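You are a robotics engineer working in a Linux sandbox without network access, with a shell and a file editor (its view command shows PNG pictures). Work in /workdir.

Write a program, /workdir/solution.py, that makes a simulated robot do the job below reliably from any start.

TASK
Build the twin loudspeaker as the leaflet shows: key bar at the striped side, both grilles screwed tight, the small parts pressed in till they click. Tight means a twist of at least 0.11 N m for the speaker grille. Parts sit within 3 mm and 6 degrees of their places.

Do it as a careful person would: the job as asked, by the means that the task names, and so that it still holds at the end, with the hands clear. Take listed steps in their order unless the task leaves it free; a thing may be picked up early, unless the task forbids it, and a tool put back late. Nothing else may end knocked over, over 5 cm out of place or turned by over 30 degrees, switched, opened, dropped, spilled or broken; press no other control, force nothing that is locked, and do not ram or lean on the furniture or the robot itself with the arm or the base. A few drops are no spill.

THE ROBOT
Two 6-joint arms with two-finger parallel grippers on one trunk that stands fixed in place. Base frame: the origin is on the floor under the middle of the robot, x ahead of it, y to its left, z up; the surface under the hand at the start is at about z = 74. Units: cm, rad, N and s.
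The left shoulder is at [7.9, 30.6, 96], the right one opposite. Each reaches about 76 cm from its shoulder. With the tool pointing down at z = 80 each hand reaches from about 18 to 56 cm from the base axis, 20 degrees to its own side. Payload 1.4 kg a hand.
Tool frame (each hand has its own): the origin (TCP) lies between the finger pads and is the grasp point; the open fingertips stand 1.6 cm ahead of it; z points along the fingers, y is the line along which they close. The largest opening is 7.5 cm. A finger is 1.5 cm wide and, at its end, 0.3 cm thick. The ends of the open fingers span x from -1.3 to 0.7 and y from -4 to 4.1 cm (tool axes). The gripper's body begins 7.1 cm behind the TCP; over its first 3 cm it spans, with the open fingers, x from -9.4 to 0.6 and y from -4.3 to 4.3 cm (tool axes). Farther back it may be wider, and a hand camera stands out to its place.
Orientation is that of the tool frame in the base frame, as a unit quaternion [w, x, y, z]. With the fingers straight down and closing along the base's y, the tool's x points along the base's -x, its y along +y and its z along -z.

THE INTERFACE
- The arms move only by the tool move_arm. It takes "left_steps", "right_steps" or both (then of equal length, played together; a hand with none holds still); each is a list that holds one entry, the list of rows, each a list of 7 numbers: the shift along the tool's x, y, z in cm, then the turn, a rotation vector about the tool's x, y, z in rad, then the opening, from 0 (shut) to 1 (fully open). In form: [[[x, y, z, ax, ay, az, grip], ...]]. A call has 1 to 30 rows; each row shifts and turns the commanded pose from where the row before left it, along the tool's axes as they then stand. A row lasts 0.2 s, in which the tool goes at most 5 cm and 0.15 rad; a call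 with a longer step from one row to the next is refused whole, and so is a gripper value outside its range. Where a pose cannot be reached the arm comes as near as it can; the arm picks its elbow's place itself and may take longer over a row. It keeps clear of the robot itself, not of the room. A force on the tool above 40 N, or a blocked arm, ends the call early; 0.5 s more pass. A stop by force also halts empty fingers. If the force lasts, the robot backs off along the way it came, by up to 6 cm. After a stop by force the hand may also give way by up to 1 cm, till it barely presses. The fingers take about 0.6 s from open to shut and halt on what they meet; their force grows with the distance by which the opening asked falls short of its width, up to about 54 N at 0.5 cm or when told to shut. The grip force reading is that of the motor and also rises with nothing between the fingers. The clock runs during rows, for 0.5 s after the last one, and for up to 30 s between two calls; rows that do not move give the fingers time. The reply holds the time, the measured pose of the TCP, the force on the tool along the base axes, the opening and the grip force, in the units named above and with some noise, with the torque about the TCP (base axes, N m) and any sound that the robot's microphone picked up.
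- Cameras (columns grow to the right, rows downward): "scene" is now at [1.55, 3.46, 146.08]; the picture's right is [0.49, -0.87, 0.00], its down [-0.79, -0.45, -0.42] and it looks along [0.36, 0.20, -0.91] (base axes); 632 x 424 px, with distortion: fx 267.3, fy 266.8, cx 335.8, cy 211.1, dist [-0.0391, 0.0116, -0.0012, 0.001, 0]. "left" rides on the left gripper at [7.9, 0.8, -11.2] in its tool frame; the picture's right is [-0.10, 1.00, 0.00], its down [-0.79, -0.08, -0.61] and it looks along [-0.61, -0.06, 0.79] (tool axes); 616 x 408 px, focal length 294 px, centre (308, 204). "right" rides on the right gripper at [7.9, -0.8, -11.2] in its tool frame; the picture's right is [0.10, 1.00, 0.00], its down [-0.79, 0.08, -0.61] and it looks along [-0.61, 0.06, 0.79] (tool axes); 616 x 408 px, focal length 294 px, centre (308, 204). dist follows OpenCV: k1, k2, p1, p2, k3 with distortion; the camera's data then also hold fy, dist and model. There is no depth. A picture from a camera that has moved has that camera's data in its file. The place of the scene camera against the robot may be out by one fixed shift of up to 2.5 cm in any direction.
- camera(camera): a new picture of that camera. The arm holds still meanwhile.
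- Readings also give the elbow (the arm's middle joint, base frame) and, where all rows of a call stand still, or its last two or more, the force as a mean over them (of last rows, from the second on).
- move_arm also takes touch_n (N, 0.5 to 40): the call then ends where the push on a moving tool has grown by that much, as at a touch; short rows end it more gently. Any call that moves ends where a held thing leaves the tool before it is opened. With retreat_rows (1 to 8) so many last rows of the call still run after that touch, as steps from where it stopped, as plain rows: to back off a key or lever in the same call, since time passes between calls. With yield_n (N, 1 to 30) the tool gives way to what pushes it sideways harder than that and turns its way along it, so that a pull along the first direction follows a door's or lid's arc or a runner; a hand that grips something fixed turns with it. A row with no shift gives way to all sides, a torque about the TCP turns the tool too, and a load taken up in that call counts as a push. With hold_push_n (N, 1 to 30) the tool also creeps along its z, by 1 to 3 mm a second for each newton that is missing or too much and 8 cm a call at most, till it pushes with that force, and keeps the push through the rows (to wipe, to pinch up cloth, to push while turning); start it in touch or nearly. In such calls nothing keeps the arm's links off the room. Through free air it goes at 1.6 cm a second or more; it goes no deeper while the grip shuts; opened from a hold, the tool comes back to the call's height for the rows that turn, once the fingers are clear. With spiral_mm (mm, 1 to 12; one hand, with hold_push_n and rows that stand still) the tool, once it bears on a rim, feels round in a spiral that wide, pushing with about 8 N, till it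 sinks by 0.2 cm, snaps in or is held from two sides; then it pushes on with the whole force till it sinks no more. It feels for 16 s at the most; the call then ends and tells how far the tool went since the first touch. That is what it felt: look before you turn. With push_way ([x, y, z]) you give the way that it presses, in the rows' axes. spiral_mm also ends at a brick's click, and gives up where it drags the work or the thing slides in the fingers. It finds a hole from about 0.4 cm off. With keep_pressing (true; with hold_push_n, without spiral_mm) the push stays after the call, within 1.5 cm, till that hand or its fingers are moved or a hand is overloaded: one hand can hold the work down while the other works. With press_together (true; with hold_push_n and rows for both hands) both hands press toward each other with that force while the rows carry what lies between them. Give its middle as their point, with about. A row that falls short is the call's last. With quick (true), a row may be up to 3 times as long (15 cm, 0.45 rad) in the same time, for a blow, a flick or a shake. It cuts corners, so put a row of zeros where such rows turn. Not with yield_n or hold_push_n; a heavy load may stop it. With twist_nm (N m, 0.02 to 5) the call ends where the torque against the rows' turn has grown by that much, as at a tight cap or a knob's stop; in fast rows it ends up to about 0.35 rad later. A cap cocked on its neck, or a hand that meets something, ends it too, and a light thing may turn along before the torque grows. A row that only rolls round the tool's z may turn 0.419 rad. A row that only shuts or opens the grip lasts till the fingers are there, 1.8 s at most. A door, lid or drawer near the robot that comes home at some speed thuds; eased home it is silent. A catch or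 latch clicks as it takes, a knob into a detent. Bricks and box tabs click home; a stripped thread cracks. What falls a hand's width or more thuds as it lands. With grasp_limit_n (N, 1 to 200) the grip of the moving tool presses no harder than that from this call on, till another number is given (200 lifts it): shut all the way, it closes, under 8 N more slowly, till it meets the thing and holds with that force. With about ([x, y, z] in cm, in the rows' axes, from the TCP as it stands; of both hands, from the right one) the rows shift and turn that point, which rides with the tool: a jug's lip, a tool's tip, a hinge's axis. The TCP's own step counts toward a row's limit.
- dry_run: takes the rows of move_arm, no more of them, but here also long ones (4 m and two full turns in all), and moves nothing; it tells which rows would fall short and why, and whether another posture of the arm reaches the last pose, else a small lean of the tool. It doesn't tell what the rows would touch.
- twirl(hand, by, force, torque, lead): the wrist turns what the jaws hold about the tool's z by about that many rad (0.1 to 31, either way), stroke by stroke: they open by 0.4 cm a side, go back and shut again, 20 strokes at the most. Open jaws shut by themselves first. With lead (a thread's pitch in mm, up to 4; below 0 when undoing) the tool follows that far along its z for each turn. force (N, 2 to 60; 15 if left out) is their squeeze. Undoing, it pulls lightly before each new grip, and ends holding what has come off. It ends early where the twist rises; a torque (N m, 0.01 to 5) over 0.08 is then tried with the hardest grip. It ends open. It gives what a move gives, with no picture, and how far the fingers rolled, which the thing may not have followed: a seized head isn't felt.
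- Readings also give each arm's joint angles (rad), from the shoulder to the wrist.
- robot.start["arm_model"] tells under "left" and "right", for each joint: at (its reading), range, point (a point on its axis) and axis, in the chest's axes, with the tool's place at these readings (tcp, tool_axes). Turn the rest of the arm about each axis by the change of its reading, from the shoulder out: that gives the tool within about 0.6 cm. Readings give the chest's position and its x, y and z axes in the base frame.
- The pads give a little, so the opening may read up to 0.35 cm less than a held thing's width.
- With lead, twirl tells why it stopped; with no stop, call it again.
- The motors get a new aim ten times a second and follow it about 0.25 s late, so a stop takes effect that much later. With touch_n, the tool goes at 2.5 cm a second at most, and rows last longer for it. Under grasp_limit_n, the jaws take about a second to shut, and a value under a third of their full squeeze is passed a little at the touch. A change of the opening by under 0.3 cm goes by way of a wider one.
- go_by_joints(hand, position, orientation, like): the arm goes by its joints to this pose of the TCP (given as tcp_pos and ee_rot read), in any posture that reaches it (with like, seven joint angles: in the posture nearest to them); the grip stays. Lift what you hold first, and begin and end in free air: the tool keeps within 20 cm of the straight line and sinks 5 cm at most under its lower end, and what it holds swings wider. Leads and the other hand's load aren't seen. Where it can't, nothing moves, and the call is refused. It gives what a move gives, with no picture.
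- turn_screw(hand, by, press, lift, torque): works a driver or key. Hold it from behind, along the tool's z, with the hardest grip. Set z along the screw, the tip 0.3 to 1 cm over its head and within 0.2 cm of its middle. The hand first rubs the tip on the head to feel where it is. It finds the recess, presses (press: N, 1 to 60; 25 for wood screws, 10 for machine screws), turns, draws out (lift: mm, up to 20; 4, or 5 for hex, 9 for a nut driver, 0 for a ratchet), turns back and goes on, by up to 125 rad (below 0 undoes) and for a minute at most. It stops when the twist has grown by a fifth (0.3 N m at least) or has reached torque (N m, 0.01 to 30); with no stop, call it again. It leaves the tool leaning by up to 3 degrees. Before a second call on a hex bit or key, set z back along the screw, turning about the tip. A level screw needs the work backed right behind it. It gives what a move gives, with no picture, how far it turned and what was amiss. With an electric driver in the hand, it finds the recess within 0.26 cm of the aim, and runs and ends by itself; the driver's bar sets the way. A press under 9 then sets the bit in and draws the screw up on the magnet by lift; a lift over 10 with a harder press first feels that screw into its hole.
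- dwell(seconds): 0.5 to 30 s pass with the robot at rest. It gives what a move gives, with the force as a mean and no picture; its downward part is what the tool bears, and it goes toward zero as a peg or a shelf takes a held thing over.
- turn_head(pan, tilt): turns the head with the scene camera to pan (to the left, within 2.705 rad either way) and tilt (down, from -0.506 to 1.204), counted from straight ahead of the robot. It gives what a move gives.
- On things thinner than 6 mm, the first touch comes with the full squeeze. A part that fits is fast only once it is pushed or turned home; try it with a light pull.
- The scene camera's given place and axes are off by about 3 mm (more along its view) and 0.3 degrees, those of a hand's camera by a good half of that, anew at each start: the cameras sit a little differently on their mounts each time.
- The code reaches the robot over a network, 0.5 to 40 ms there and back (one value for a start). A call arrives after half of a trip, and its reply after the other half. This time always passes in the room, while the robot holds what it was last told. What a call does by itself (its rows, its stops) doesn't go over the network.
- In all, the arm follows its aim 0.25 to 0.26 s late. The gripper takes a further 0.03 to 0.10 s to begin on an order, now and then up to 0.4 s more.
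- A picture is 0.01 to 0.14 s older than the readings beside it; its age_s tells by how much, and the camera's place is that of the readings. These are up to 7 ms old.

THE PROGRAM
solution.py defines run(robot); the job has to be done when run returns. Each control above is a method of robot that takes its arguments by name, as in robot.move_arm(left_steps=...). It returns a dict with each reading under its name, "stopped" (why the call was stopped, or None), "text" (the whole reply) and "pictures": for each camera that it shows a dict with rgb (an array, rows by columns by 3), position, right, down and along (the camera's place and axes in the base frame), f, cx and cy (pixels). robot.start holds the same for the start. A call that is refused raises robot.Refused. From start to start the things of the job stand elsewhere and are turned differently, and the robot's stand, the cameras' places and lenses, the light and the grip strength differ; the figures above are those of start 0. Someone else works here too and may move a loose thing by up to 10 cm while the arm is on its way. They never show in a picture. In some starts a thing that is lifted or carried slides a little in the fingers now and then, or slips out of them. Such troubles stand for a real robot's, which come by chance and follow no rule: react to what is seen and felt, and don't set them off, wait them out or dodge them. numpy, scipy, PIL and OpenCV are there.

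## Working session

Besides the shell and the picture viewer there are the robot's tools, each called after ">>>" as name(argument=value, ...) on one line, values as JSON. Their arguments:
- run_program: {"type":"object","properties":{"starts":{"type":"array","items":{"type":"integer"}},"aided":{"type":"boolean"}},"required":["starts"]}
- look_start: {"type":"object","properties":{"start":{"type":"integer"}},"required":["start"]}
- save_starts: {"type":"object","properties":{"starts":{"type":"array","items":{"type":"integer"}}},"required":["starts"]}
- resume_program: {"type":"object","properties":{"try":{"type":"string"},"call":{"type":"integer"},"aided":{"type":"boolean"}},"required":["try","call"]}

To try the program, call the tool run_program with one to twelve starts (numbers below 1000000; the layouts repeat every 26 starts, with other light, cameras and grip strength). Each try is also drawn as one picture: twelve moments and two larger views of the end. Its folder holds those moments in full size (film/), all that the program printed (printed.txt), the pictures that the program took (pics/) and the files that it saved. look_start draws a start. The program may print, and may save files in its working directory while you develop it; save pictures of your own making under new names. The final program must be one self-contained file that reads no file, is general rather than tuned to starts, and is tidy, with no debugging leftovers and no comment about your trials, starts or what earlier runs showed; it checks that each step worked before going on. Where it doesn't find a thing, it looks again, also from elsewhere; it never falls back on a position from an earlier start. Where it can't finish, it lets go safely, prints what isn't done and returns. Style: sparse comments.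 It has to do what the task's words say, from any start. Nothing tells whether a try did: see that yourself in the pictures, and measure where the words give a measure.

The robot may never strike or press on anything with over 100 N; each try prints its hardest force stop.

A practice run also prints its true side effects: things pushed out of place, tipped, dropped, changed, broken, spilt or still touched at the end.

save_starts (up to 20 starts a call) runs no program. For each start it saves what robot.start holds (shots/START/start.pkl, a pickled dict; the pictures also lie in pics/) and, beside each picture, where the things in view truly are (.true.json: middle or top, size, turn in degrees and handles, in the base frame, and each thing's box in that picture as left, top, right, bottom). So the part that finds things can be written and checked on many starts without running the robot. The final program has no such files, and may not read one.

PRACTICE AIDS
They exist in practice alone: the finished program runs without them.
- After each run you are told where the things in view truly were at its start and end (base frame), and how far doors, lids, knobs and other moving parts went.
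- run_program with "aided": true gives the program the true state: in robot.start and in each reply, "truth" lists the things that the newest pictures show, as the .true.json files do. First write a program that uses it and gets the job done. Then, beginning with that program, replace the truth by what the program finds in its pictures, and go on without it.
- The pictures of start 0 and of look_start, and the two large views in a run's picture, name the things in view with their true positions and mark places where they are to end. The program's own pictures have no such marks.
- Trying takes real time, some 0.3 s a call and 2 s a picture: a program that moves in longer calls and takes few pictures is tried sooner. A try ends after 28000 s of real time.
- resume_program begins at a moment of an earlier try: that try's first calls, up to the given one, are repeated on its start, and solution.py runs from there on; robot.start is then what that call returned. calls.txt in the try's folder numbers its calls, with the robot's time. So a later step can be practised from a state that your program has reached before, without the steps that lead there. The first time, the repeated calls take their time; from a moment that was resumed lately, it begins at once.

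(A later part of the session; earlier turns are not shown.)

```bash
cd /workdir && cat src/f_arm.py src/g_things.py
```

```text
# ---------------------------------------------------------------- an arm

MOUNT, ZERO, GIVE, STAND, SLACK, WANDER = slice(0, 6), slice(6, 12), slice(12, 18), slice(18, 23), slice(23, 29), slice(29, 35)
WANDER_SIGMA = np.radians([0.07, 0.07, 0.1, 0.12, 0.08, 0.12])
BACKLASH = np.radians([0.125, 0.01, 0.01, 0.02, 0.05, 0.03])
STIFFNESS = np.array([80.0, 80, 80, 10, 10, 10])
SMOOTH = [1, 3, 4]


class Trouble(Exception):
    """A step can't be done as planned."""


class Lost(Exception):
    """A thing isn't where it was thought to be."""


class Arm:
    """Tracks the aim that the robot holds, and models where the hand truly is for a joint reading."""

    def __init__(self, robot, side, belief):
        self.robot, self.side, self.belief = robot, side, belief
        self.at = belief.block(np.r_[0.15, 0.15, 0.18, [0.0025] * 3, 0.016, 0.022, 0.016, 0.05, 0.035, 0.05, 0, 0.003, 0.004, 0.012, 0.012, 0.012,
                                     [0.3] * 3, 0.015, 0.02, 0.35 * BACKLASH, WANDER_SIGMA])
        self.x[SLACK], self.x[GIVE] = BACKLASH, [0, 0.002, 0.002, 0.011, 0.011, 0.011]
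        self.q, self.slack, self.bias, self.drag, self.load = None, np.zeros(6), np.zeros(6), np.zeros(6), 0.0
        self.grip, self.held, self.hold, self.told, self.adrift, self.clicks = 1.0, None, None, [], True, 0
        self.note(robot.start)
        self.aim = self.q.copy()
        self.body, self.room = body_points(side)

    @property
    def x(self):
        return self.belief.x[self.at]

    @property
    def mount(self):
        return cam_mount(self.side).nudged(self.x[MOUNT])

    @property
    def tool(self):
        return self.model(self.q)[0]

    pose = tool

    def errors(self):
        return self.belief.rows((self.at, self.model(self.q)[1]))

    def points(self, width=None, load=None):
        """Points of the hand, and of a load in the tool's frame, with the room that each needs."""
        more = finger_points(self.width if width is None else width)
        if load is not None:
            more = np.r_[more, load]
        return np.r_[self.body, more], np.r_[self.room, np.zeros(len(more))]

    def doubt(self):
        return np.sqrt(np.linalg.eigvalsh(self.belief.spread(self.errors()[:3]))[-1])

    def torques(self, q):
        pts, axes, tool = chain(self.side, q)
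        spots = [(pts[1] + pts[2]) / 2, (pts[2] + pts[3]) / 2, (pts[3] + pts[4]) / 2,
                 tool([-4.4, 0, -15]), tool([-4, 0, -9]), tool.p]
        mass = np.triu(np.ones((6, 6)), -1) * [1.3, 1.0, 0.45, 0.4, 0.7, self.load]
        lever = mass @ spots - mass.sum(1)[:, None] * pts
        return 0.0981 * (lever[:, 0] * axes[:, 1] - lever[:, 1] * axes[:, 0])

    def stand(self):
        x, p = self.x[STAND], shoulder(self.side)
        return Pose(p + x[:3], rotm([x[3], x[4], 0])) @ Pose(-p)

    def bent(self, q):
        x = self.x
        return x[ZERO] + x[GIVE] * self.torques(q) - x[SLACK] * self.slack + x[WANDER]

    def model(self, q):
        """The tool's true pose, and how it changes with the arm's errors."""
        pts, axes, tool = chain(self.side, q + self.bent(q))
        J = np.vstack([np.cross(axes, tool.p - pts).T, axes.T])
        A = np.c_[np.zeros((6, 6)), J, J * self.torques(q), carried(pts[0], tool.p)[:, :5], -J * self.slack, J]
        return self.stand() @ tool, A

    def joints(self, pose, margin=0.03):
        """The readings at which the tool truly has this pose, or None."""
        true = ik(self.side, self.stand().inv @ pose)
        if true is None:
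            return None
        q = true - self.bent(true - self.x[ZERO])
        return q if np.all(q > Q_LO + margin) and np.all(q < Q_HI - margin) and q[2] > BEND + 0.1 + 2 * margin else None

    def note(self, reply):
        q = np.delete(reply[self.side + "_joint angles"], 2)
        self.read = Pose(reply[self.side + "_tcp_pos"],
                         Rotation.from_quat(np.roll(reply[self.side + "_ee_rot"], -1)).as_matrix())
        J = jacobian(self.side, q)
        noise = np.diag(np.square([8, 8, 8, 0.7, 0.7, 0.7]))
        self.moved(q + J.T @ np.linalg.solve(J @ J.T + noise, self.read.minus(fk(self.side, q))))
        self.width, self.force = reply[self.side + "_gripper_width"], np.array(reply[self.side + "_force"])
        self.reply, self.twist = reply, reply[self.side + "_ft_torque"][2]
        sounds = " ".join(line for line in reply["text"].split("\n") if line.startswith("heard"))
        self.clicks += sounds.count("snap") + sounds.count("click") - sounds.count("pop")

    def moved(self, q):
        if self.q is not None:
            step = q - self.q
            self.slack = np.clip(self.slack + step / BACKLASH, -1, 1)
            at = slice(self.at.start + WANDER.start, self.at.stop)
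            self.belief.fade(at, np.exp(-norm(step) / 0.5 - 0.03 * min(norm(step) / 0.005, 1)), WANDER_SIGMA)
        self.q = q

    def view(self, pic=None):
        """A picture of the hand's camera, placed as the model has it."""
        view = View(pic or self.robot.camera(camera=self.side)["pictures"][self.side])
        read = view.told @ cam_mount(self.side).inv
        self.told.append(self.read.minus(read))
        read = read.nudged(np.median(self.told, 0))
        J = jacobian(self.side, self.q)
        self.moved(self.q + J.T @ np.linalg.solve(J @ J.T + np.eye(6) * 0.01, read.minus(fk(self.side, self.q))))
        view.blind, view.owner = gripper_mask(view, self.mount, self.width), self
        self.place_camera(view)
        return view

    def place_camera(self, view):
        tool, A = self.model(self.q)
        view.cam = tool @ self.mount
        A = carried(tool.p, view.cam.p) @ A
        A[:, MOUNT] = np.kron(np.eye(2), tool.R)
        view.errors = self.at, A

    def find_fingers(self, view):
        """Learn how the camera sits on the hand from where it sees the fingers."""
        blind, view.blind, view.cam = view.blind, np.zeros_like(view.blind), self.mount
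        view.blind[284:] = True
        G = self.belief.rows((slice(self.at.start, self.at.start + 6), -carried(view.cam.p, np.zeros(3))))
        S = self.belief.spread(G) + np.diag(np.square([0.015, 0.008, 0.015, 0.001, 0.001, 0.001]))
        fit = seek(view, finger_shape(self.width), Pose(), np.linalg.inv(S), 11, reaches=(4, 3, 2, 1.5, 1.5))
        if fit.match > 0.6:
            self.belief.learn(G, S, fit.pose.minus(Pose()), fit.info)
        view.blind = gripper_mask(view, self.mount, self.width)
        self.place_camera(view)
        return fit.match > 0.6

    def friction(self, q):
        """How far each joint trails its aim."""
        t = np.abs(self.torques(q))
        return np.radians([0.15, 0.1 + 0.068 * t[1], 0.07 + 0.045 * t[2], 0.22 + 0.1 * t[3], 0.3, 0.24]) * (1 + self.drag)

    def spring(self, q, force, point):
        """How far each joint's aim must lie ahead for a point of the tool to exert a force."""
        pts, axes, tool = chain(self.side, q + self.bent(q))
        return np.cross(axes, tool(point) - pts) @ force / 100 / STIFFNESS

    def neutral(self, q):
        """The aim at which the joints rest at q without help from their friction."""
        if self.held is None:
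            return q + self.bias
        return q + self.bias + self.spring(q, 9.81 * self.load * UP, self.held.local(self.held.kind.centre))

    def row(self, a, b, grip):
        step = a.inv @ b
        return [*map(float, step.p), *map(float, rotv(step.R)), float(grip)]

    def send(self, rows, **options):
        """Play rows. Tells whether the robot's aim has followed them all."""
        self.note(self.robot.move_arm(**{self.side + "_steps": [rows]}, **options))
        short = self.reply["stopped"] or "out of reach" in self.reply["text"]
        if short:
            self.aim = self.q.copy()
            self.adrift |= "is now the measured one" not in self.reply["text"]
        if self.held and self.width < max(self.hold.width - 0.6, 0.6 * self.hold.width):
            raise Lost(self.unload(None))
        return not short

    def unload(self, host):
        thing, self.held, self.hold, self.load = self.held, None, None, 0.0
        thing.attach(host)
        return thing

    def play(self, path, speed=1.0, rest=0, **options):
        """Lead the aim through joint positions. Tells whether it got to the last one."""
        path = [np.clip(q, np.maximum(Q_LO + 0.01, [-9, -9, BEND + 0.08, -9, -9, -9]), Q_HI - 0.01) for q in path]
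        rows, pose = [], fk(self.side, self.aim)
        for a, b in zip([self.aim] + path, path):
            v = jacobian(self.side, (a + b) / 2) @ (b - a)
            pace = min(speed, np.interp(min(a[2], b[2]) - BEND, [0.3, 0.7], [0.2, 1]))
            n = int(max(norm(v[:3]) / 4.9, norm(v[3:]) / 0.147, abs(b[2] - a[2]) / 0.2) / pace) + 1
            while True:
                poses = [pose] + [fk(self.side, a + (b - a) * (i + 1) / n) for i in range(n)]
                leg = np.array([self.row(p, r, self.grip) for p, r in zip(poses, poses[1:])])
                if norm(leg[:, :3]).max() < 4.95 * speed and norm(leg[:, 3:6]).max() < 0.149:
                    break
                n += 1
            rows, pose = rows + leg.tolist(), poses[-1]
        rows += [self.row(pose, pose, self.grip)] * rest
        if not all(self.send(rows[i:i + 30], **options) for i in range(0, len(rows), 30)):
            return False
        self.aim = path[-1]
        return True

    def resync(self, q):
        """In free air: give the robot its aim anew. The rows' sum drifts, and some stops leave it unknown."""
        pose = fk(self.side, q)
        try:
            self.note(self.robot.go_by_joints(hand=self.side, position=pose.p.tolist(), like=np.insert(q, 2, 0).tolist(),
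                                              orientation=np.roll(Rotation.from_matrix(pose.R).as_quat(), 1).tolist()))
        except self.robot.Refused:
            return
        self.aim, self.adrift = q, bool(self.reply["stopped"])

    def lead(self, path, **options):
        """Like play, for readings to be reached: the aim runs ahead of them by the joints' friction."""
        aims, way = [], np.clip((self.aim - self.neutral(self.q)) / self.friction(self.q), -1, 1)
        for a, b in zip([self.q] + path, path):
            way = np.clip(way + (b - a) / np.radians(0.1), -1, 1) * (np.abs(b - a) > np.radians(0.03))
            aims.append(self.neutral(b) + way * self.friction(b))
        return self.play(aims, **options)

    def line(self, goal, start=None, step=1.5):
        """Readings along a straight way of the tool, or None."""
        start = start or self.tool
        d = goal.minus(start)
        n = int(max(norm(d[:3]) / step, norm(d[3:]) / 0.14)) + 1
        path = [self.joints(start.nudged(d * (i + 1) / n), 0.0) for i in range(n)]
        return None if any(q is None for q in path) else path

    def poised(self, step):
        """The aim at which the joints are about to take this step, and the others rest."""
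        lag, way = self.aim - self.neutral(self.q), np.sign(step)
        play = self.friction(self.q)
        return self.neutral(self.q) + np.where(step == 0, 0.3 * np.clip(lag, -play, play), way * np.clip(lag * way, play, 2.5 * play))

    def leverage(self, q, point):
        tool, A = self.model(q)
        return carried(tool.p, tool(point)) @ A[:, ZERO]

    def settle(self, goal, within, tries=8, point=(0, 0, 0), turn=0.012):
        """Creep till a point of the tool is within so much of its place. Small errors are left to the wrist."""
        weight = 1 / np.r_[np.zeros(3) + within, np.zeros(3) + turn]
        for left in range(tries, -1, -1):
            miss = np.r_[goal(point) - self.tool(point), goal.minus(self.tool)[3:]] * weight
            if np.abs(miss).max() < 1 or not left:
                break
            step, before = self.fewest_joints(self.leverage(self.q, point) * weight[:, None], miss), self.q
            if not self.play([self.poised(step) + step]):
                raise Trouble("the %s arm was stopped" % self.side)
            way, play = np.sign(step), self.friction(self.q)
            more = np.clip((self.aim - self.neutral(self.q)) / play - way, -0.6, 0.6) * ((self.q - before) * way > 0.002)
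            self.bias = np.clip(self.bias + 0.08 * more * play, -0.5 * play, 0.5 * play)
            self.drag = np.clip(self.drag + 0.12 * more * way, -0.4, 0.8)
        return np.abs(miss).max()

    @staticmethod
    def fewest_joints(J, miss):
        """The step that removes most of the miss, given that each joint that moves lands a little off."""
        scatter = norm(J, 0) * np.radians([0.09, 0.12, 0.3, 0.13, 0.12, 0.12])
        best = np.inf, None
        for n in range(1, 64):
            use = np.array([n >> j & 1 for j in range(6)], bool)
            step = np.zeros(6)
            step[use] = np.linalg.solve(J[:, use].T @ J[:, use] + np.eye(use.sum()) / 0.04 ** 2, J[:, use].T @ miss)
            cost = norm(miss - J @ step) ** 2 + 0.5 * (scatter[use] ** 2).sum()
            if cost < best[0]:
                best = cost, step
        return best[1]

    def glide(self, shift, point):
        """A short straight move of a point of the tool. The elbow, which sticks and jerks, stays out of it."""
        n = int(norm(shift) / 0.3) + 1
        steps = np.zeros((n + 1, 6))
        for i in range(n):
            steps[i + 1] = steps[i]
            steps[i + 1, SMOOTH] += np.linalg.solve(self.leverage(self.q + steps[i], point)[:3, SMOOTH], shift / n)
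        steps *= np.abs(steps[-1]) > np.radians(0.06)
        return self.play(list(self.poised(steps[-1]) + steps))

    def bear(self, force, point):
        """In touch with something: press straight down on it with so many newtons."""
        ahead = self.spring(self.q, -force * UP, point)
        aim = self.neutral(self.q) + ahead + 0.5 * np.clip(ahead, -self.friction(self.q), self.friction(self.q))
        return self.play(list(np.linspace(self.aim, aim, 5)[1:]), rest=1)

    def set_grip(self, width, rest=1, **options):
        self.grip = float(np.clip(width / OPEN, 0, 1))
        return self.send([[0.0] * 6 + [self.grip]] * rest, **options)


# ---------------------------------------------------------------- the head and the things

class Head:
    def __init__(self, robot, belief):
        self.robot, self.belief = robot, belief
        self.at = belief.block([1.2, 1.2, 1.2, 0.006, 0.006, 0.006])

    def view(self, pic=None):
        view = View(pic or self.robot.camera(camera="scene")["pictures"]["scene"])
        view.owner = self
        self.place_camera(view)
        return view

    def place_camera(self, view):
        view.cam, view.errors = view.told.nudged(self.belief.x[self.at]), (self.at, np.eye(6))


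def lineage(thing):
    return lineage(thing.parent) + [thing] if isinstance(thing.parent, Thing) else [thing]


class Thing:
    """Its pose is kept against its parent: the room, a hand or another thing."""

    def __init__(self, belief, name, pose, spread):
        self.belief, self.name, self.kind = belief, name, KINDS[name]
        self.shape, self.sure, self.fitted, self.clicked, self.astray = self.kind.shape, False, False, False, False
        self.at, self.lead, self.home, self.turned, self.twists = belief.block(np.ones(6)), 0.0, None, 0.0, []
        self.looks, self.guesses = [], []
        self.put(pose, spread)
        belief.things.append(self)

    def __repr__(self):
        return "%s at %.1f, %.1f" % (self.name, *self.centre[:2])

    def put(self, pose, spread, turn=None):
        self.parent, self.local = None, pose
        lean = 0.001 if pose.tilt < 0.01 else 0.04
        turn = turn or min(spread / self.kind.radius, 0.15) * (1 if self.kind.period or lean > 0.01 else 0.05)
        self.belief.reset(self.at, [spread, spread, 0.01 + lean, lean, lean, turn])

    def stir(self, shift, turn, rise=0.0, lean=0.0):
        self.belief.loosen(self.at, [shift, shift, rise, lean, lean, turn])

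    @property
    def pose(self):
        return self.local if self.parent is None else self.parent.pose @ self.local

    @property
    def centre(self):
        return self.pose(self.kind.centre)

    def errors(self):
        if self.parent is None:
            return self.belief.rows((self.at, np.eye(6)))
        base = self.parent.pose
        return self.belief.rows((self.at, np.kron(np.eye(2), base.R))) \
            + carried(base.p, base(self.local.p)) @ self.parent.errors()

    def attach(self, parent):
        pose, G = self.pose, self.errors()
        if parent is not None:
            base = parent.pose
            G = np.kron(np.eye(2), base.R.T) @ (G - carried(base.p, pose.p) @ parent.errors())
            pose = base.inv @ pose
        self.belief.redefine(self.at, G)
        self.parent, self.local = parent, pose

    def expected(self, view):
        """How the thing's apparent pose hangs on the belief, and its covariance."""
        at, A = view.errors
        p = self.pose.p
        G = self.errors() - self.belief.rows((at, carried(view.cam.p, p) @ A))
        ray = p - view.cam.p
        S = self.belief.spread(G) + np.diag(np.square([0.012] * 3 + [0.0012 + 0.025 / self.kind.size ** 2] * 3))
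        blur = 0.0012 if self.name in LARGE else (0.003 if self.kind.size > 4.5 else 0.005) * (1 + isinstance(self.parent, Arm))
        S[:3, :3] += np.outer(ray, ray) * (blur * norm(ray) / self.kind.size) ** 2
        return G, S

    def sight(self, view, others=(), least=0.45):
        """Find it in a view near where it is expected."""
        G, S = self.expected(view)
        pose, size = self.pose, self.kind.size
        across = np.linalg.svd([pose.p - view.cam.p])[2][1:]
        reach = 3 * np.sqrt(np.linalg.eigvalsh(across @ S[:3, :3] @ across.T)[-1]) * view.f[0] / norm(pose.p - view.cam.p)
        info = np.linalg.inv(S)
        if reach < 3.5:
            fit = track(view, self.shape, pose, info, others, (3, 2, 1.5, 1.5))
        else:
            steps = min(int(2 * np.sqrt(S[5, 5]) * size / 1.2), 12)
            turns = np.outer(np.arange(-steps, steps + 1), [0, 0, 0, 0, 0, 1.2 / size])
            fit = seek(view, self.shape, pose, info, min(reach, 70), others, turns)
        if self.name in LARGE and view.dist is None:
            least = max(least, 0.62 if reach > 12 else 0.54)
            if reach > 6 and fit.match < 0.68 and fit.count > 100:
                nudges = np.random.default_rng(0).multivariate_normal(np.zeros(6), 1.5 * S, 20)
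                nudges[:, :3] -= nudges[:, :3] @ across.T @ across
                fit = max(fit, seek(view, self.shape, pose, info, min(reach, 70), others, nudges, tries=5), key=lambda f: f.match)
        change = fit.pose.minus(pose)
        fit.surprise = change @ np.linalg.solve(S, change)
        fit.good = fit.match > least and fit.surprise < 40 and fit.count > (25 if self.name in LARGE and reach > 3.5 else 5)
        return fit

    def accept(self, view, fit):
        G, S = self.expected(view)
        self.belief.learn(G, S, fit.pose.minus(self.pose), fit.info)
        view.owner.place_camera(view)
```

```bash
cd /workdir && cat src/b_track.py src/h_find.py
```

```text
# ---------------------------------------------------------------- shapes and edge tracking

ANY, LIGHT, DARK, TEAL, RED, BLUE, GREEN, YELLOW, GREY, ORANGE = range(10)
CUES = unit([(0, 0, 0), (1, 1, 1), (-1, -1, -1), (-1, 0.35, 0.65), (1, -0.6, -0.4), (-0.7, -0.3, 1),
             (-0.8, 1, -0.2), (0.6, 0.4, -1), (1, -0.5, -0.5), (0.7, -0.1, -0.7)])


def circle(x, y, r, z, n=16):
    a = np.arange(n) * 2 * PI / n
    return np.c_[x + r * np.cos(a), y + r * np.sin(a), np.full(n, z)]


class Shape:
    """Solids that hide things and sampled edges, in a part's own frame.

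    Seen from above, an edge has the part's material on its left. Its cues tell how that side differs
    from the other: one for when both faces at the edge show, one for when it is an outline."""

    def __init__(self, gap=0.25):
        self.gap = gap
        self.boxes, self.drums, self.cones, self.lumps = [], [], [], []
        self.E = np.zeros((0, 11))
        self.pen(1).paint(None)

    def paint(self, colour):
        self.colour = colour
        return self

    def lump(self, P):
        if self.colour:
            self.lumps.append((np.array(P, float), self.colour))
        return self

    def pen(self, weight, crease=ANY, outline=None, under=False, rounded=0.0):
        self.ink = [weight, crease, crease if outline is None else outline, -1 if under else 1, rounded]
        return self

    def add(self, P, T):
        self.E = np.r_[self.E, np.c_[P, T, np.tile(self.ink, (len(P), 1))]]
        return self

    def line(self, a, b, trim=0.06):
        a, b = np.array(a, float), np.array(b, float)
        d, t = norm(b - a) - 2 * trim, unit(b - a)
        n = max(1, int(round(d / self.gap)))
        return self.add(a + t * (trim + (np.arange(n)[:, None] + 0.5) * d / n), np.tile(t, (n, 1)))

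    def rect(self, x, y, hx, hy, z, trim=0.06, hole=False):
        xy = [(x - hx, y - hy), (x + hx, y - hy), (x + hx, y + hy), (x - hx, y + hy)][::-1 if hole else 1]
        for a, b in zip(xy, xy[1:] + xy[:1]):
            self.line([*a, z], [*b, z], trim)
        return self

    def uprights(self, x, y, hx, hy, z0, z1):
        for a, b in ((1, 1), (1, -1), (-1, 1), (-1, -1)):
            self.line([x + a * hx, y + b * hy, z0], [x + a * hx, y + b * hy, z1])
        return self

    def ring(self, x, y, r, z, hole=False):
        n = max(12, int(round(2 * PI * r / self.gap)))
        a = (np.arange(n) + 0.5) * 2 * PI / n
        return self.add(np.c_[x + r * np.cos(a), y + r * np.sin(a), np.full(n, z)],
                        np.c_[-np.sin(a), np.cos(a), np.zeros(n)] * (-1 if hole else 1))

    def flank(self, x, y, r0, z0, r1, z1):
        self.cones.append((x, y, r0, z0, r1, z1, self.ink))
        return self

    def box(self, x, y, hx, hy, z0, z1, holes=()):
        self.boxes.append((np.array([x - hx, y - hy, z0]), np.array([x + hx, y + hy, z1]), holes))
        return self.lump([(x + a, y + b, z) for a in (-hx, hx) for b in (-hy, hy) for z in (z0, z1)])

    def drum(self, x, y, r, z0, z1, bore=0.0):
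        self.drums.append((x, y, r, z0, z1, bore))
        return self.lump(np.r_[circle(x, y, r, z0), circle(x, y, r, z1)])

    def turned(self, r, z0, z1, side, top=LIGHT, rounded=0.0):
        """A cylinder about the z axis with its edges."""
        self.drum(0, 0, r - 0.1 * rounded, z0, z1 - 0.3 * rounded)
        self.pen(1, top, top if side == ANY else side, rounded=rounded).ring(0, 0, r, z1)
        weight = 0.5 if side == ANY else 1
        return self.pen(weight, ANY, side, True).ring(0, 0, r, z0).pen(weight, side).flank(0, 0, r, z0, r, z1 - rounded)

    def block(self, hx, hy, z0, z1, side, rounded=0.0):
        cut, trim = 0.3 * rounded, rounded + 0.06
        self.box(0, 0, hx - cut, hy - cut, z0 + cut, z1 - cut)
        self.pen(1, LIGHT, LIGHT if side == ANY else side, rounded=rounded).rect(0, 0, hx, hy, z1, trim)
        return self.pen(0.5 if side == ANY else 1, ANY, side, True, rounded).rect(0, 0, hx, hy, z0, trim)

    def distance(self, P):
        """How far each point is from the nearest solid; below zero inside it."""
        out = np.full(len(P), np.inf)
        for lo, hi, _ in self.boxes:
            d = np.maximum(lo - P, P - hi)
            out = np.minimum(out, norm(np.maximum(d, 0)) + np.minimum(d.max(1), 0))
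        for x, y, r, z0, z1, bore in self.drums:
            s = np.hypot(P[:, 0] - x, P[:, 1] - y)
            a, b = np.maximum(s - r, bore - s if bore else -r), np.maximum(z0 - P[:, 2], P[:, 2] - z1)
            out = np.minimum(out, np.hypot(np.maximum(a, 0), np.maximum(b, 0)) + np.minimum(np.maximum(a, b), 0))
        return out

    def edges(self, eye):
        """Points, tangents, weights and cues of all samples, with the outlines of round bodies seen from eye."""
        rows = [self.E]
        for x, y, r0, z0, r1, z1, ink in self.cones:
            d = np.hypot(eye[0] - x, eye[1] - y)
            c = (r0 * (z1 - z0) + (r1 - r0) * (eye[2] - z0)) / max(d * (z1 - z0), 1e-6)
            if abs(c) < 0.95:
                n = max(2, int(round(np.hypot(z1 - z0, r1 - r0) / self.gap)))
                u = ((np.arange(n) + 0.5) / n)[:, None]
                for s in (1, -1):
                    a = np.arctan2(eye[1] - y, eye[0] - x) + s * np.arccos(c)
                    lo = np.array([x + r0 * np.cos(a), y + r0 * np.sin(a), z0])
                    hi = np.array([x + r1 * np.cos(a), y + r1 * np.sin(a), z1])
                    rows.append(np.c_[lo + u * (hi - lo), np.tile([*(s * unit(hi - lo)), *ink], (n, 1))])
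        E = np.concatenate(rows)
        P, T = E[:, :3], E[:, 3:6]
        above = np.where((eye[2] > P[:, 2]) | (T[:, 2] != 0), 1, -1)
        out = np.cross(T, UP)
        crease = ((out * (eye - P)).sum(1) > 0.3) & (above == E[:, 9])
        corner, graze = out + E[:, 9:10] * UP, unit(np.cross(T, eye - P))
        bulge = np.where(crease[:, None], corner * 0.707, graze * np.sign((graze * corner).sum(1))[:, None])
        return (P + E[:, 10:] * (bulge - corner), T * above[:, None], E[:, 6] * np.where(crease & (E[:, 10] > 0.06), 0.3, 1),
                np.where(crease, E[:, 7], E[:, 8]).astype(int))

    def hides(self, P, eye, grow=-0.012):
        """Which of the points P lie behind a solid, seen from eye."""
        D = eye - P
        D = np.where(np.abs(D) < 1e-9, 1e-9, D)
        out = np.zeros(len(P), bool)

        def inside(t, x, y, r):
            return np.hypot(P[:, 0] + t * D[:, 0] - x, P[:, 1] + t * D[:, 1] - y) < r

        for lo, hi, holes in self.boxes:
            a, b = (lo - grow - P) / D, (hi + grow - P) / D
            t0, t1 = np.maximum(np.minimum(a, b).max(1), 0), np.minimum(np.maximum(a, b).min(1), 1)
            hit = t0 < t1
            for x, y, r in holes:
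                hit &= ~(inside(t0, x, y, r - grow) & inside(t1, x, y, r - grow))
            out |= hit
        dd = D[:, 0] ** 2 + D[:, 1] ** 2
        for x, y, r, z0, z1, bore in self.drums:
            ox, oy = P[:, 0] - x, P[:, 1] - y
            mid = -(ox * D[:, 0] + oy * D[:, 1]) / dd
            half = np.sqrt(np.maximum(mid ** 2 - (ox ** 2 + oy ** 2 - (r + grow) ** 2) / dd, 0))
            a, b = (z0 - grow - P[:, 2]) / D[:, 2], (z1 + grow - P[:, 2]) / D[:, 2]
            t0 = np.maximum(np.maximum(mid - half, np.minimum(a, b)), 0)
            t1 = np.minimum(np.minimum(mid + half, np.maximum(a, b)), 1)
            hit = t0 < t1
            if bore:
                hit &= ~(inside(t0, x, y, bore - grow) & inside(t1, x, y, bore - grow))
            out |= hit
        return out


class View:
    """A picture, its lens, and the camera's pose as far as it is known."""

    def __init__(self, pic):
        self.rgb = np.ascontiguousarray(pic["rgb"])
        self.h, self.w = self.rgb.shape[:2]
        self.f = np.array([pic["f"], pic.get("fy", pic["f"])], float)
        self.c = np.array([pic["cx"], pic["cy"]], float) - 0.5
        self.dist = np.array(pic["dist"], float) if "dist" in pic else None
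        U, _, V = np.linalg.svd(np.c_[pic["right"], pic["down"], pic["along"]])
        self.told = Pose(pic["position"], U @ V)
        self.cam = self.told
        self.blind = np.zeros((self.h, self.w), bool)
        self.soft = cv2.GaussianBlur(self.rgb.astype(np.float32), (0, 0), 0.6)
        self.tone = 110 * np.log(1 + self.soft / 40)
        self.slope = self.owner = self.errors = self.colours = None

    def lens(self, Q):
        x = Q[..., :2] / np.maximum(Q[..., 2:], 0.5)
        if self.dist is not None:
            k1, k2, p1, p2, k3 = self.dist
            r = np.minimum((x ** 2).sum(-1), 3.0)
            a, b = x[..., 0], x[..., 1]
            g = 1 + r * (k1 + r * (k2 + r * k3))
            x = np.stack([a * g + 2 * p1 * a * b + p2 * (r + 2 * a * a),
                          b * g + p1 * (r + 2 * b * b) + 2 * p2 * a * b], -1)
        return x * self.f + self.c

    def project(self, P):
        return self.lens(self.cam.inv(P))

    def ray(self, uv):
        x = (np.asarray(uv, float) - self.c) / self.f
        one = np.ones(x.shape[:-1] + (1,))
        y = x
        for _ in range(0 if self.dist is None else 6):
            y = y + x - (self.lens(np.concatenate([y, one], -1)) - self.c) / self.f
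        return np.concatenate([y, one], -1) @ self.cam.R.T

    def at_height(self, uv, z):
        d = self.ray(uv)
        return self.cam.p + d * ((z - self.cam.p[2]) / np.minimum(d[..., 2:], -1e-3))

    def clear(self, uv, border=3):
        u, v = uv[..., 0], uv[..., 1]
        ok = (u > border) & (u < self.w - 1 - border) & (v > border) & (v < self.h - 1 - border)
        return ok & ~self.blind[np.clip(np.rint(v), 0, self.h - 1).astype(int),
                                np.clip(np.rint(u), 0, self.w - 1).astype(int)]

    def sample(self, uv, img=None):
        uv = np.asarray(uv, np.float32)
        flat_uv = uv.reshape(-1, 2)
        pad = np.zeros((-len(flat_uv) % 512, 2), np.float32)
        grid = np.r_[flat_uv, pad].reshape(-1, 512, 2)
        img = self.tone if img is None else img
        out = cv2.remap(img, grid, None, cv2.INTER_LINEAR, borderMode=cv2.BORDER_REPLICATE)
        return out.reshape(-1, *img.shape[2:])[:len(flat_uv)].reshape(*uv.shape[:-1], *img.shape[2:])

    def outline(self, shape, pose, others=()):
        """The visible edge samples of a shape: points, pixels, inward pixel normals, weights and cues."""
        eye = pose.inv(self.cam.p)
        P, T, W, C = shape.edges(eye)
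        Q = self.cam.inv(pose(P))
        uv = self.lens(Q)
        k = np.flatnonzero(self.clear(uv) & (Q[:, 2] > 3))
        k = k[~shape.hides(P[k], eye)]
        for other, at, grow in others:
            k = k[~other.hides(at.inv(pose(P[k])), at.inv(self.cam.p), grow)]
        t = (self.project(pose(P[k] + 0.01 * T[k])) - uv[k]) * 100 * shape.gap
        return P[k], uv[k], unit(t)[:, ::-1] * [1, -1], W[k] * np.minimum(norm(t) / 3, 1), C[k]

    def snap(self, uv, n, cue, reach):
        """Offset to the likeliest edge near each sample, and its strength."""
        s = np.arange(-reach - 1, reach + 1.25, 0.5)
        t = n[:, ::-1] * [1, -1]
        pts = uv[:, None, None] + s[None, :, None, None] * n[:, None, None] \
            + np.array([-1.0, 0, 1.0])[None, None, :, None] * t[:, None, None]
        prof = self.sample(pts, self.soft).mean(2)
        step = (prof[:, 2:] - prof[:, :-2]) / np.sqrt(3)
        gain = 110 / (40 + prof[:, 1:-1])

        def strength(step):
            return np.where(cue[:, None] == ANY, norm(step), (step * CUES[cue][:, None]).sum(2))

        g = strength(step * gain)
        ok = self.clear(pts[:, 1:-1, 1], 1)
        mid = g[:, 1:-1]
        peak = (mid >= g[:, :-2]) & (mid > g[:, 2:]) & (mid > 0) & ok[:, :-2] & ok[:, 2:]
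        score = peak * mid / (np.abs(mid) + 8) * np.exp(-0.7 * (s[2:-2] / reach) ** 2)
        i, j = np.arange(len(uv)), score.argmax(1) + 1
        found, g = score.max(1) > 0, strength(step * gain[i, j][:, None])
        j = np.clip(j - 1 + np.argmax([g[i, j - 1], g[i, j], g[i, j + 1]], 0), 1, g.shape[1] - 2)
        a, b, c = g[i, j - 1], g[i, j], g[i, j + 1]
        return found * (s[j + 1] + np.clip(0.25 * (a - c) / np.minimum(a - 2 * b + c, -1e-6), -0.5, 0.5)), b * found

    def shift_scores(self, uv, n, w, cue, reach):
        """How well the samples lie on edges, for every picture shift up to reach."""
        r = int(min(reach, 79))
        if self.slope is None:
            self.slope = [np.pad(cv2.Sobel(self.tone, cv2.CV_32F, i, 1 - i, scale=0.125 / 3 ** 0.5)
                                 * ~self.blind[..., None], ((80, 80), (80, 80), (0, 0))) for i in (1, 0)]
        px = np.rint(uv).astype(int) + 80
        lo, hi = px.min(0) - r, px.max(0) + r + 1
        gx, gy = (g[lo[1]:hi[1], lo[0]:hi[0]] for g in self.slope)
        way = np.rint(np.arctan2(n[:, 1], n[:, 0]) / (PI / 8)).astype(int) % np.where(cue == ANY, 8, 16)
        total = np.zeros((2 * r + 1, 2 * r + 1), np.float32)
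        for c in set(cue):
            ax, ay = (gx, gy) if c == ANY else (g @ CUES[c].astype(np.float32) for g in (gx, gy))
            for k in set(way[cue == c]):
                co, si = float(np.cos(k * PI / 8)), float(np.sin(k * PI / 8))
                across, along = ax * co + ay * si, ay * co - ax * si
                g = (across ** 2 - along ** 2).sum(2) if c == ANY else across * np.abs(across) - along ** 2
                g = np.maximum(g, 0)
                g = cv2.GaussianBlur(g / (g + 6), (0, 0), 0.8)
                pick = (cue == c) & (way == k)
                for (u, v), wk in zip(px[pick] - lo, w[pick]):
                    total += wk * g[v - r:v + r + 1, u - r:u + r + 1]
        return total / max(w.sum(), 1e-6)


class Fit:
    def __init__(self, pose, info, match, count):
        self.pose, self.info, self.match, self.count = pose, info, match, count

    def __repr__(self):
        return "match %.2f of %d" % (self.match, self.count)


def prior_info(sigma):
    return np.diag(1 / np.asarray(sigma, float) ** 2)


def track(view, shape, start, info, others=(), reaches=(5, 3, 2, 1.5, 1.5), mean=None):
    """Refine a shape's pose in a view; info is the prior's information about mean."""
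    pose, mean = start, mean or start
    H, match, total = np.zeros((6, 6)), 0.0, 0.0
    for reach in reaches:
        P, uv, n, w, cue = view.outline(shape, pose, others)
        if len(P) < 6:
            return Fit(pose, np.zeros((6, 6)), 0.0, 0)
        d, g = view.snap(uv, n, cue, reach)
        goal = ((uv + d[:, None] * n) * n).sum(1)
        sure = g * g / (g * g + 25)
        X = pose(P)
        dn = np.stack([((view.project(X + e * 0.01) - uv) * n).sum(1) * 100 for e in np.eye(3)], 1)
        J = np.c_[dn, np.cross(X - pose.p, dn)]
        scale = min(1.0, 60 / w.sum()) / 0.5 ** 2
        for width in (reach, 0.7 * reach, 0.5 * reach):
            r = goal - (view.project(pose(P)) * n).sum(1)
            k = scale * w * sure / (1 + (r / max(width, 0.6)) ** 2) ** 2
            H = J.T @ (J * k[:, None])
            pose = pose.nudged(np.linalg.solve(H + info, J.T @ (k * r) + info @ mean.minus(pose)))
        r = goal - (view.project(pose(P)) * n).sum(1)
        total = w.sum()
        match = (w * g * g / (g * g + 4) * np.exp(-(r / 0.9) ** 2)).sum() / total
    return Fit(pose, H, match, total)


def seek(view, shape, start, info, reach, others=(), nudges=np.zeros((1, 6)), reaches=(5, 4, 3, 2, 1.5, 1.5), tries=3):
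    """Like track, after a coarse search over picture shifts for each of the nudged poses."""
    found = []
    for nudge in nudges:
        pose = start.nudged(nudge)
        P, uv, n, w, cue = view.outline(shape, pose, others)
        if len(P) < 6:
            continue
        k = slice(None, None, max(1, len(P) // 300))
        score = view.shift_scores(uv[k], n[k], w[k], cue[k], reach)
        peaks = np.argwhere(score == ndimage.maximum_filter(score, 5))
        for v, u in peaks[np.argsort(-score[tuple(peaks.T)])[:tries]]:
            found.append((score[v, u], pose, pose(P).mean(0), np.array([u, v]) - len(score) // 2))
    best = Fit(start, np.zeros((6, 6)), 0.0, 0)
    for _, pose, mid, shift in sorted(found, key=lambda f: -f[0])[:tries]:
        at = view.project(mid)
        G = np.stack([(view.project(mid + e * 0.01) - at) * 100 for e in np.eye(3)], 1)
        J = np.c_[G, -G @ skew(mid - pose.p)]
        pose = pose.nudged(np.linalg.solve(J.T @ J + info, J.T @ shift))
        fit = track(view, shape, pose, info, others, reaches, start)
        if fit.match > best.match:
            best = fit
    return best


# ---------------------------------------------------------------- telling things from the table
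# Colours are logarithmic and taken against the table's: brightness from and to, red and blue tint,
# the least and most of that tint, and its scatter.

PAINTS = {
    "teal": (-1.3, 0.1, -0.82, 0.32, 0.5, 1.3, 0.09), "navy": (-1.0, -0.1, -0.37, 0.51, 0.6, 1.2, 0.06),
    "blue": (-0.9, 0.15, -0.62, 0.78, 0.6, 1.15, 0.08), "slate": (-1.3, -0.3, -0.08, 0.25, 0.6, 1.2, 0.04),
    "black": (-2.5, -0.6, -0.07, 0.23, 0.3, 1.4, 0.06), "red": (-1.3, -0.15, 0.9, 0.07, 0.3, 1.3, 0.08),
    "orange": (-1.5, 0.05, 0.45, -0.55, 0.4, 1.7, 0.1), "yellow": (-0.8, 0.15, 0.13, -0.93, 0.3, 1.25, 0.08),
    "green": (-1.2, -0.2, -0.75, -0.24, 0.4, 1.4, 0.1), "cream": (-0.5, 0.6, -0.015, 0.08, None, 1.2, 0.017),
    "foam": (-0.55, 0.55, -0.03, 0.14, None, 1.15, 0.02), "white": (-0.4, 0.75, -0.04, 0.18, None, 1.1, 0.02),
    "silver": (-0.6, 0.7, -0.095, 0.215, 0.6, 1.25, 0.04), "steel": (-1.15, 0.45, -0.07, 0.19, 0.0, 1.15, 0.035),
    "mirror": (-0.9, 0.2, -0.08, 0.19, 0.0, 1.15, 0.035), "dim": (-1.6, 0.2, -0.03, 0.1, 0.0, 1.5, 0.3),
    "gold": (-1.2, 0.3, 0.2, -0.55, 0.3, 1.3, 0.08), "mirrored table": (-0.9, 0.45, -0.07, 0.19, 0.0, 0.4, 0.04),
}
PALE = ("rivet", "white", "knob")


def fill(image, uv, value=1):
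    cv2.fillConvexPoly(image, cv2.convexHull(np.rint(np.clip(uv, -3000, 3000) * 8).astype(np.int32)), value, shift=3)
    return image


def grown(mask, by):
    return cv2.dilate(mask.astype(np.uint8), cv2.getStructuringElement(cv2.MORPH_ELLIPSE, (2 * by + 1,) * 2)) > 0


def ramp(x, lo, hi):
    return np.clip((x - lo) / (hi - lo), 0, 1)


def silhouette(view, kind, pose):
    mask = np.zeros((view.h, view.w), np.uint8)
    for P, _ in kind.shape.lumps:
        Q = view.cam.inv(pose(P))
        if Q[:, 2].max() > 1:
            fill(mask, view.lens(Q))
    return mask > 0


class Colours:
    """A view's colours against those of the table around."""

    def __init__(self, view, seed):
        L = np.log(view.soft + 6)
        F = np.dstack([L.mean(2), L[..., 0] - L[..., 1], L[..., 2] - L[..., 1]])
        warm = seed & (F[..., 2] < -0.06) & (np.abs(F[..., 1]) < 0.15)
        usual = np.median(F[warm], 0) if warm.sum() > 300 else np.array([4.8, 0.0, -0.19])
        D, limits = F - usual, (0.08, -0.6, 0.6)
        for _ in range(2):
            bare = (norm(D[..., 1:]) < limits[0]) & (D[..., 0] > limits[1]) & (D[..., 0] < limits[2]) & ~view.blind
            sums = cv2.resize(np.dstack([F * bare[..., None], bare]).astype(np.float32), None, fx=0.25, fy=0.25,
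                              interpolation=cv2.INTER_AREA)
            sums = cv2.GaussianBlur(sums, (0, 0), 3 if view.dist is not None else 7) + 1e-3 * np.r_[usual, 1].astype(np.float32)
            D, limits = F - cv2.resize(sums[..., :3] / sums[..., 3:], F.shape[1::-1]), (0.045, -0.25, 0.1)
        self.D = D
        tint, light = norm(D[..., 1:]), D[..., 0]
        self.fore = np.max([ramp(tint + 0.04 * np.minimum(light, 0), 0.05, 0.1), ramp(-light, 0.8, 1.1),
                            ramp(light, 0.1, 0.22) * ramp(D[..., 2], 0.01, 0.035)], 0)

    def fits(self, paint, window=np.s_[:, :]):
        lo, hi, red, blue, least, most, scatter = PAINTS[paint]
        light, tint, way = self.D[window][..., 0], self.D[window][..., 1:], np.array([red, blue], np.float32)
        share = np.clip(tint @ way / (way @ way), np.clip(1.9 * light, 0, 0.85) if least is None else least, most)
        off = norm(tint - share[..., None] * way) / scatter
        return np.exp(-0.5 * (off ** 2 + ((light - np.clip(light, lo, hi)) / 0.12) ** 2))

    def worth(self, paint, window):
        fit, fore = self.fits(paint, window), self.fore[window]
        return (fore * (1.25 * fit - 0.25) + (1 - fore) * (0.9 * fit - 1)).astype(np.float32)


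class Guess:
    def __init__(self, name, pose, score, share):
        self.name, self.pose, self.rest, self.score, self.share, self.match = name, pose, pose, score, share, 0.0

    @property
    def value(self):
        return self.score * (0.3 + self.match)

    @property
    def support(self):
        return self.match * self.fit.count

    @property
    def centre(self):
        return self.pose(KINDS[self.name].centre)

    def like(self, other):
        return self.name == other.name and self.pose.R[:, 2] @ other.pose.R[:, 2] > 0.9

    def plain(self, share):
        """Whether its colours show, or, as a pale or shiny part may melt into the table, its edges."""
        return self.share > share or self.match > 0.6 and self.share > (-0.25 if self.name in PALE else 0.1)


class Patch:
    """A part of a view in which to try out what stands there."""

    def __init__(self, view, colours, middle, half, hidden):
        self.view, self.colours, self.middle = view, colours, np.asarray(middle, float)
        self.corner = np.rint(self.middle).astype(int) - half
        self.size = 2 * half + 1
        lo, hi = np.clip(self.corner, 0, [view.w, view.h]), np.clip(self.corner + self.size, 0, [view.w, view.h])
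        self.window = np.s_[lo[1]:hi[1], lo[0]:hi[0]]
        self.inner = np.s_[lo[1] - self.corner[1]:hi[1] - self.corner[1], lo[0] - self.corner[0]:hi[0] - self.corner[0]]
        self.open = self.padded(~hidden[self.window])
        self.maps = {}

    @classmethod
    def around(cls, view, hidden, name, pose):
        centre = pose(KINDS[name].centre)
        half = int(1.4 * KINDS[name].radius * view.f[0] / view.cam.inv(centre)[2]) + 8
        return cls(view, view.colours, view.project(centre), half, hidden)

    def padded(self, image):
        out = np.zeros((self.size, self.size), np.float32)
        out[self.inner] = image
        return out

    def worth(self, paint):
        if paint not in self.maps:
            self.maps[paint] = self.padded(self.colours.worth(paint, self.window)) * self.open
        return self.maps[paint]

    def render(self, kind, pose):
        image, paints = np.zeros((self.size, self.size), np.uint8), sorted(kind.paints)
        order = 1 if pose.inv(self.view.cam.p)[2] > kind.centre[2] else -1
        for P, paint in kind.shape.lumps[::order]:
            uv = self.view.project(pose(P)) - self.corner
            fill(image, uv - 0.4 * unit(uv - uv.mean(0)), paints.index(paint) + 1)
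        paints = ["mirrored table" if paint == "mirror" and pose.tilt < 0.3 else paint for paint in paints]
        return [(paint, (image == i + 1).astype(np.float32)) for i, paint in enumerate(paints)]

    def judge(self, name, pose, slide=0):
        """How much of the picture's colour it explains, at its best shift within slide pixels."""
        layers = self.render(KINDS[name], pose)
        inner = np.s_[slide:self.size - slide, slide:self.size - slide]
        total = sum(cv2.matchTemplate(self.worth(paint), mask[inner], cv2.TM_CCORR) for paint, mask in layers)
        v, u = np.unravel_index(total.argmax(), total.shape)
        centre = pose(KINDS[name].centre)
        pose = pose.shifted(self.view.at_height(self.view.project(centre) + [u - slide, v - slide], centre[2]) - centre)
        whole = sum(mask for _, mask in layers)
        seen = (whole[inner] * self.open[v:v + self.size - 2 * slide, u:u + self.size - 2 * slide]).sum()
        guess = Guess(name, pose, total[v, u], total[v, u] / max(seen, 1))
        guess.seen = seen / max(whole.sum(), 1)
        return guess

    def guesses(self, name, slide, toppled, floor):
        kind, out = KINDS[name], []
        for R in kind.rests[1:] if toppled else kind.rests[:1]:
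            level = abs(R[2, 2]) > 0.999
            span = kind.period if level else 2 * PI
            for yaw in np.arange(0, max(span, 0.1), PI / (16 if kind.size > 10 else 8)):
                high = kind.resting(0, 0, R, floor)(kind.centre)[2]
                out.append(self.judge(name, kind.resting(*self.view.at_height(self.middle, high)[:2], rz(yaw) @ R, floor), slide))
        return out

    def refine(self, guess, others, reach=0):
        kind = KINDS[guess.name]
        rest = guess.rest.shifted((guess.centre - guess.rest(kind.centre)) * [1, 1, 0])
        lean = 0.002 if abs(rest.R[2, 2]) > 0.9999 else 0.05
        turn = 0.25 if kind.period or lean > 0.01 else 0.01
        info = prior_info([0.5, 0.5, 0.06 + lean, lean, lean, turn])
        if reach:
            fit = seek(self.view, kind.shape, rest, info, reach, others, tries=2)
        else:
            fit = track(self.view, kind.shape, rest, info, others, (5, 4, 3, 2, 1.5, 1.5) if self.size > 60 else (3, 2, 1.5, 1.5))
        guess = self.judge(guess.name, fit.pose)
        guess.match, guess.fit, guess.rest = fit.match, fit, Pose(rest.p, rz(rotv(fit.pose.R @ rest.R.T)[2]) @ rest.R)
        return guess


def identify(view, colours, blob, hidden, names, others=(), topple=True, floor=TABLE):
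    """The likeliest thing behind a blob of pixels, with its rivals, or None."""
    v, u = np.nonzero(blob)
    middle = np.array([u.mean(), v.mean()])
    scale = view.f[0] / (view.cam.inv(view.at_height(middle, floor + 1))[2])
    area = len(u) / scale ** 2
    shares = {paint: colours.fits(paint, (v, u)).mean() for paint in PAINTS}
    names = [name for name in names if area > 0.03 * KINDS[name].radius ** 2
             and max(shares[paint] for paint in KINDS[name].paints) > 0.15]
    if not names:
        return None
    slide = int(min(max(np.ptp(u), np.ptp(v)) / 2, 45) + 3)
    patches = {name: Patch(view, colours, middle, int(1.25 * KINDS[name].radius * scale) + slide + 2, hidden) for name in names}
    best, rests = None, {}
    for toppled in (False, True)[:1 + topple]:
        if best and best.match > 0.7 and best.score > 0.65 * len(u):
            names = [best.name]
        found = sorted((g for name in names for g in patches[name].guesses(name, slide, toppled, floor)), key=lambda g: -g.score)
        rests.update({(g.name, round(g.pose.tilt, 1)): g for g in found[::-1]})
        for rough in found[:8 if toppled else 4]:
            for reach in (0, int(0.6 * scale))[:1 + (topple and not toppled)]:
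                if rough.score > max(0.7 * found[0].score, 0.6 * best.score if best else 0) and not (reach and best.match > 0.7):
                    guess = patches[rough.name].refine(rough, others, reach)
                    if best is None or guess.value > best.value * (1.2 if toppled and best.pose.tilt < 0.01 else 1):
                        best = guess
    if topple and area < 4 and not (best and best.share > 0.3 and best.match > 0.6):
        for key in [key for key in rests if key[0] in PALE]:
            guess = rests[key] = patches[key[0]].refine(rests[key], others, int(0.8 * scale))
            if guess.match > 0.6 and guess.support > max(14, 1.15 * best.support if best and best.share > 0.15 else 0):
                best = guess
    if best:
        best.rivals = [g for g in rests.values() if not g.like(best) and (g.score > 0.5 * best.score or g.match > 0.5)]
    return best


def weigh(looks, guesses):
    """Try guesses on several views. Tells how each does in each view, the best first."""
    trials = [[Patch.around(view, hidden, guess.name, guess.pose).refine(guess, others, 4) for view, hidden, others in looks]
              for guess in guesses]
    return sorted(trials, key=lambda trial: -evidence(trial))


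def evidence(trial):
    return sum((g.match - 0.3) * g.fit.count + g.score / 25 for g in trial) + 6 * (trial[0].rest.tilt < 0.01)
```

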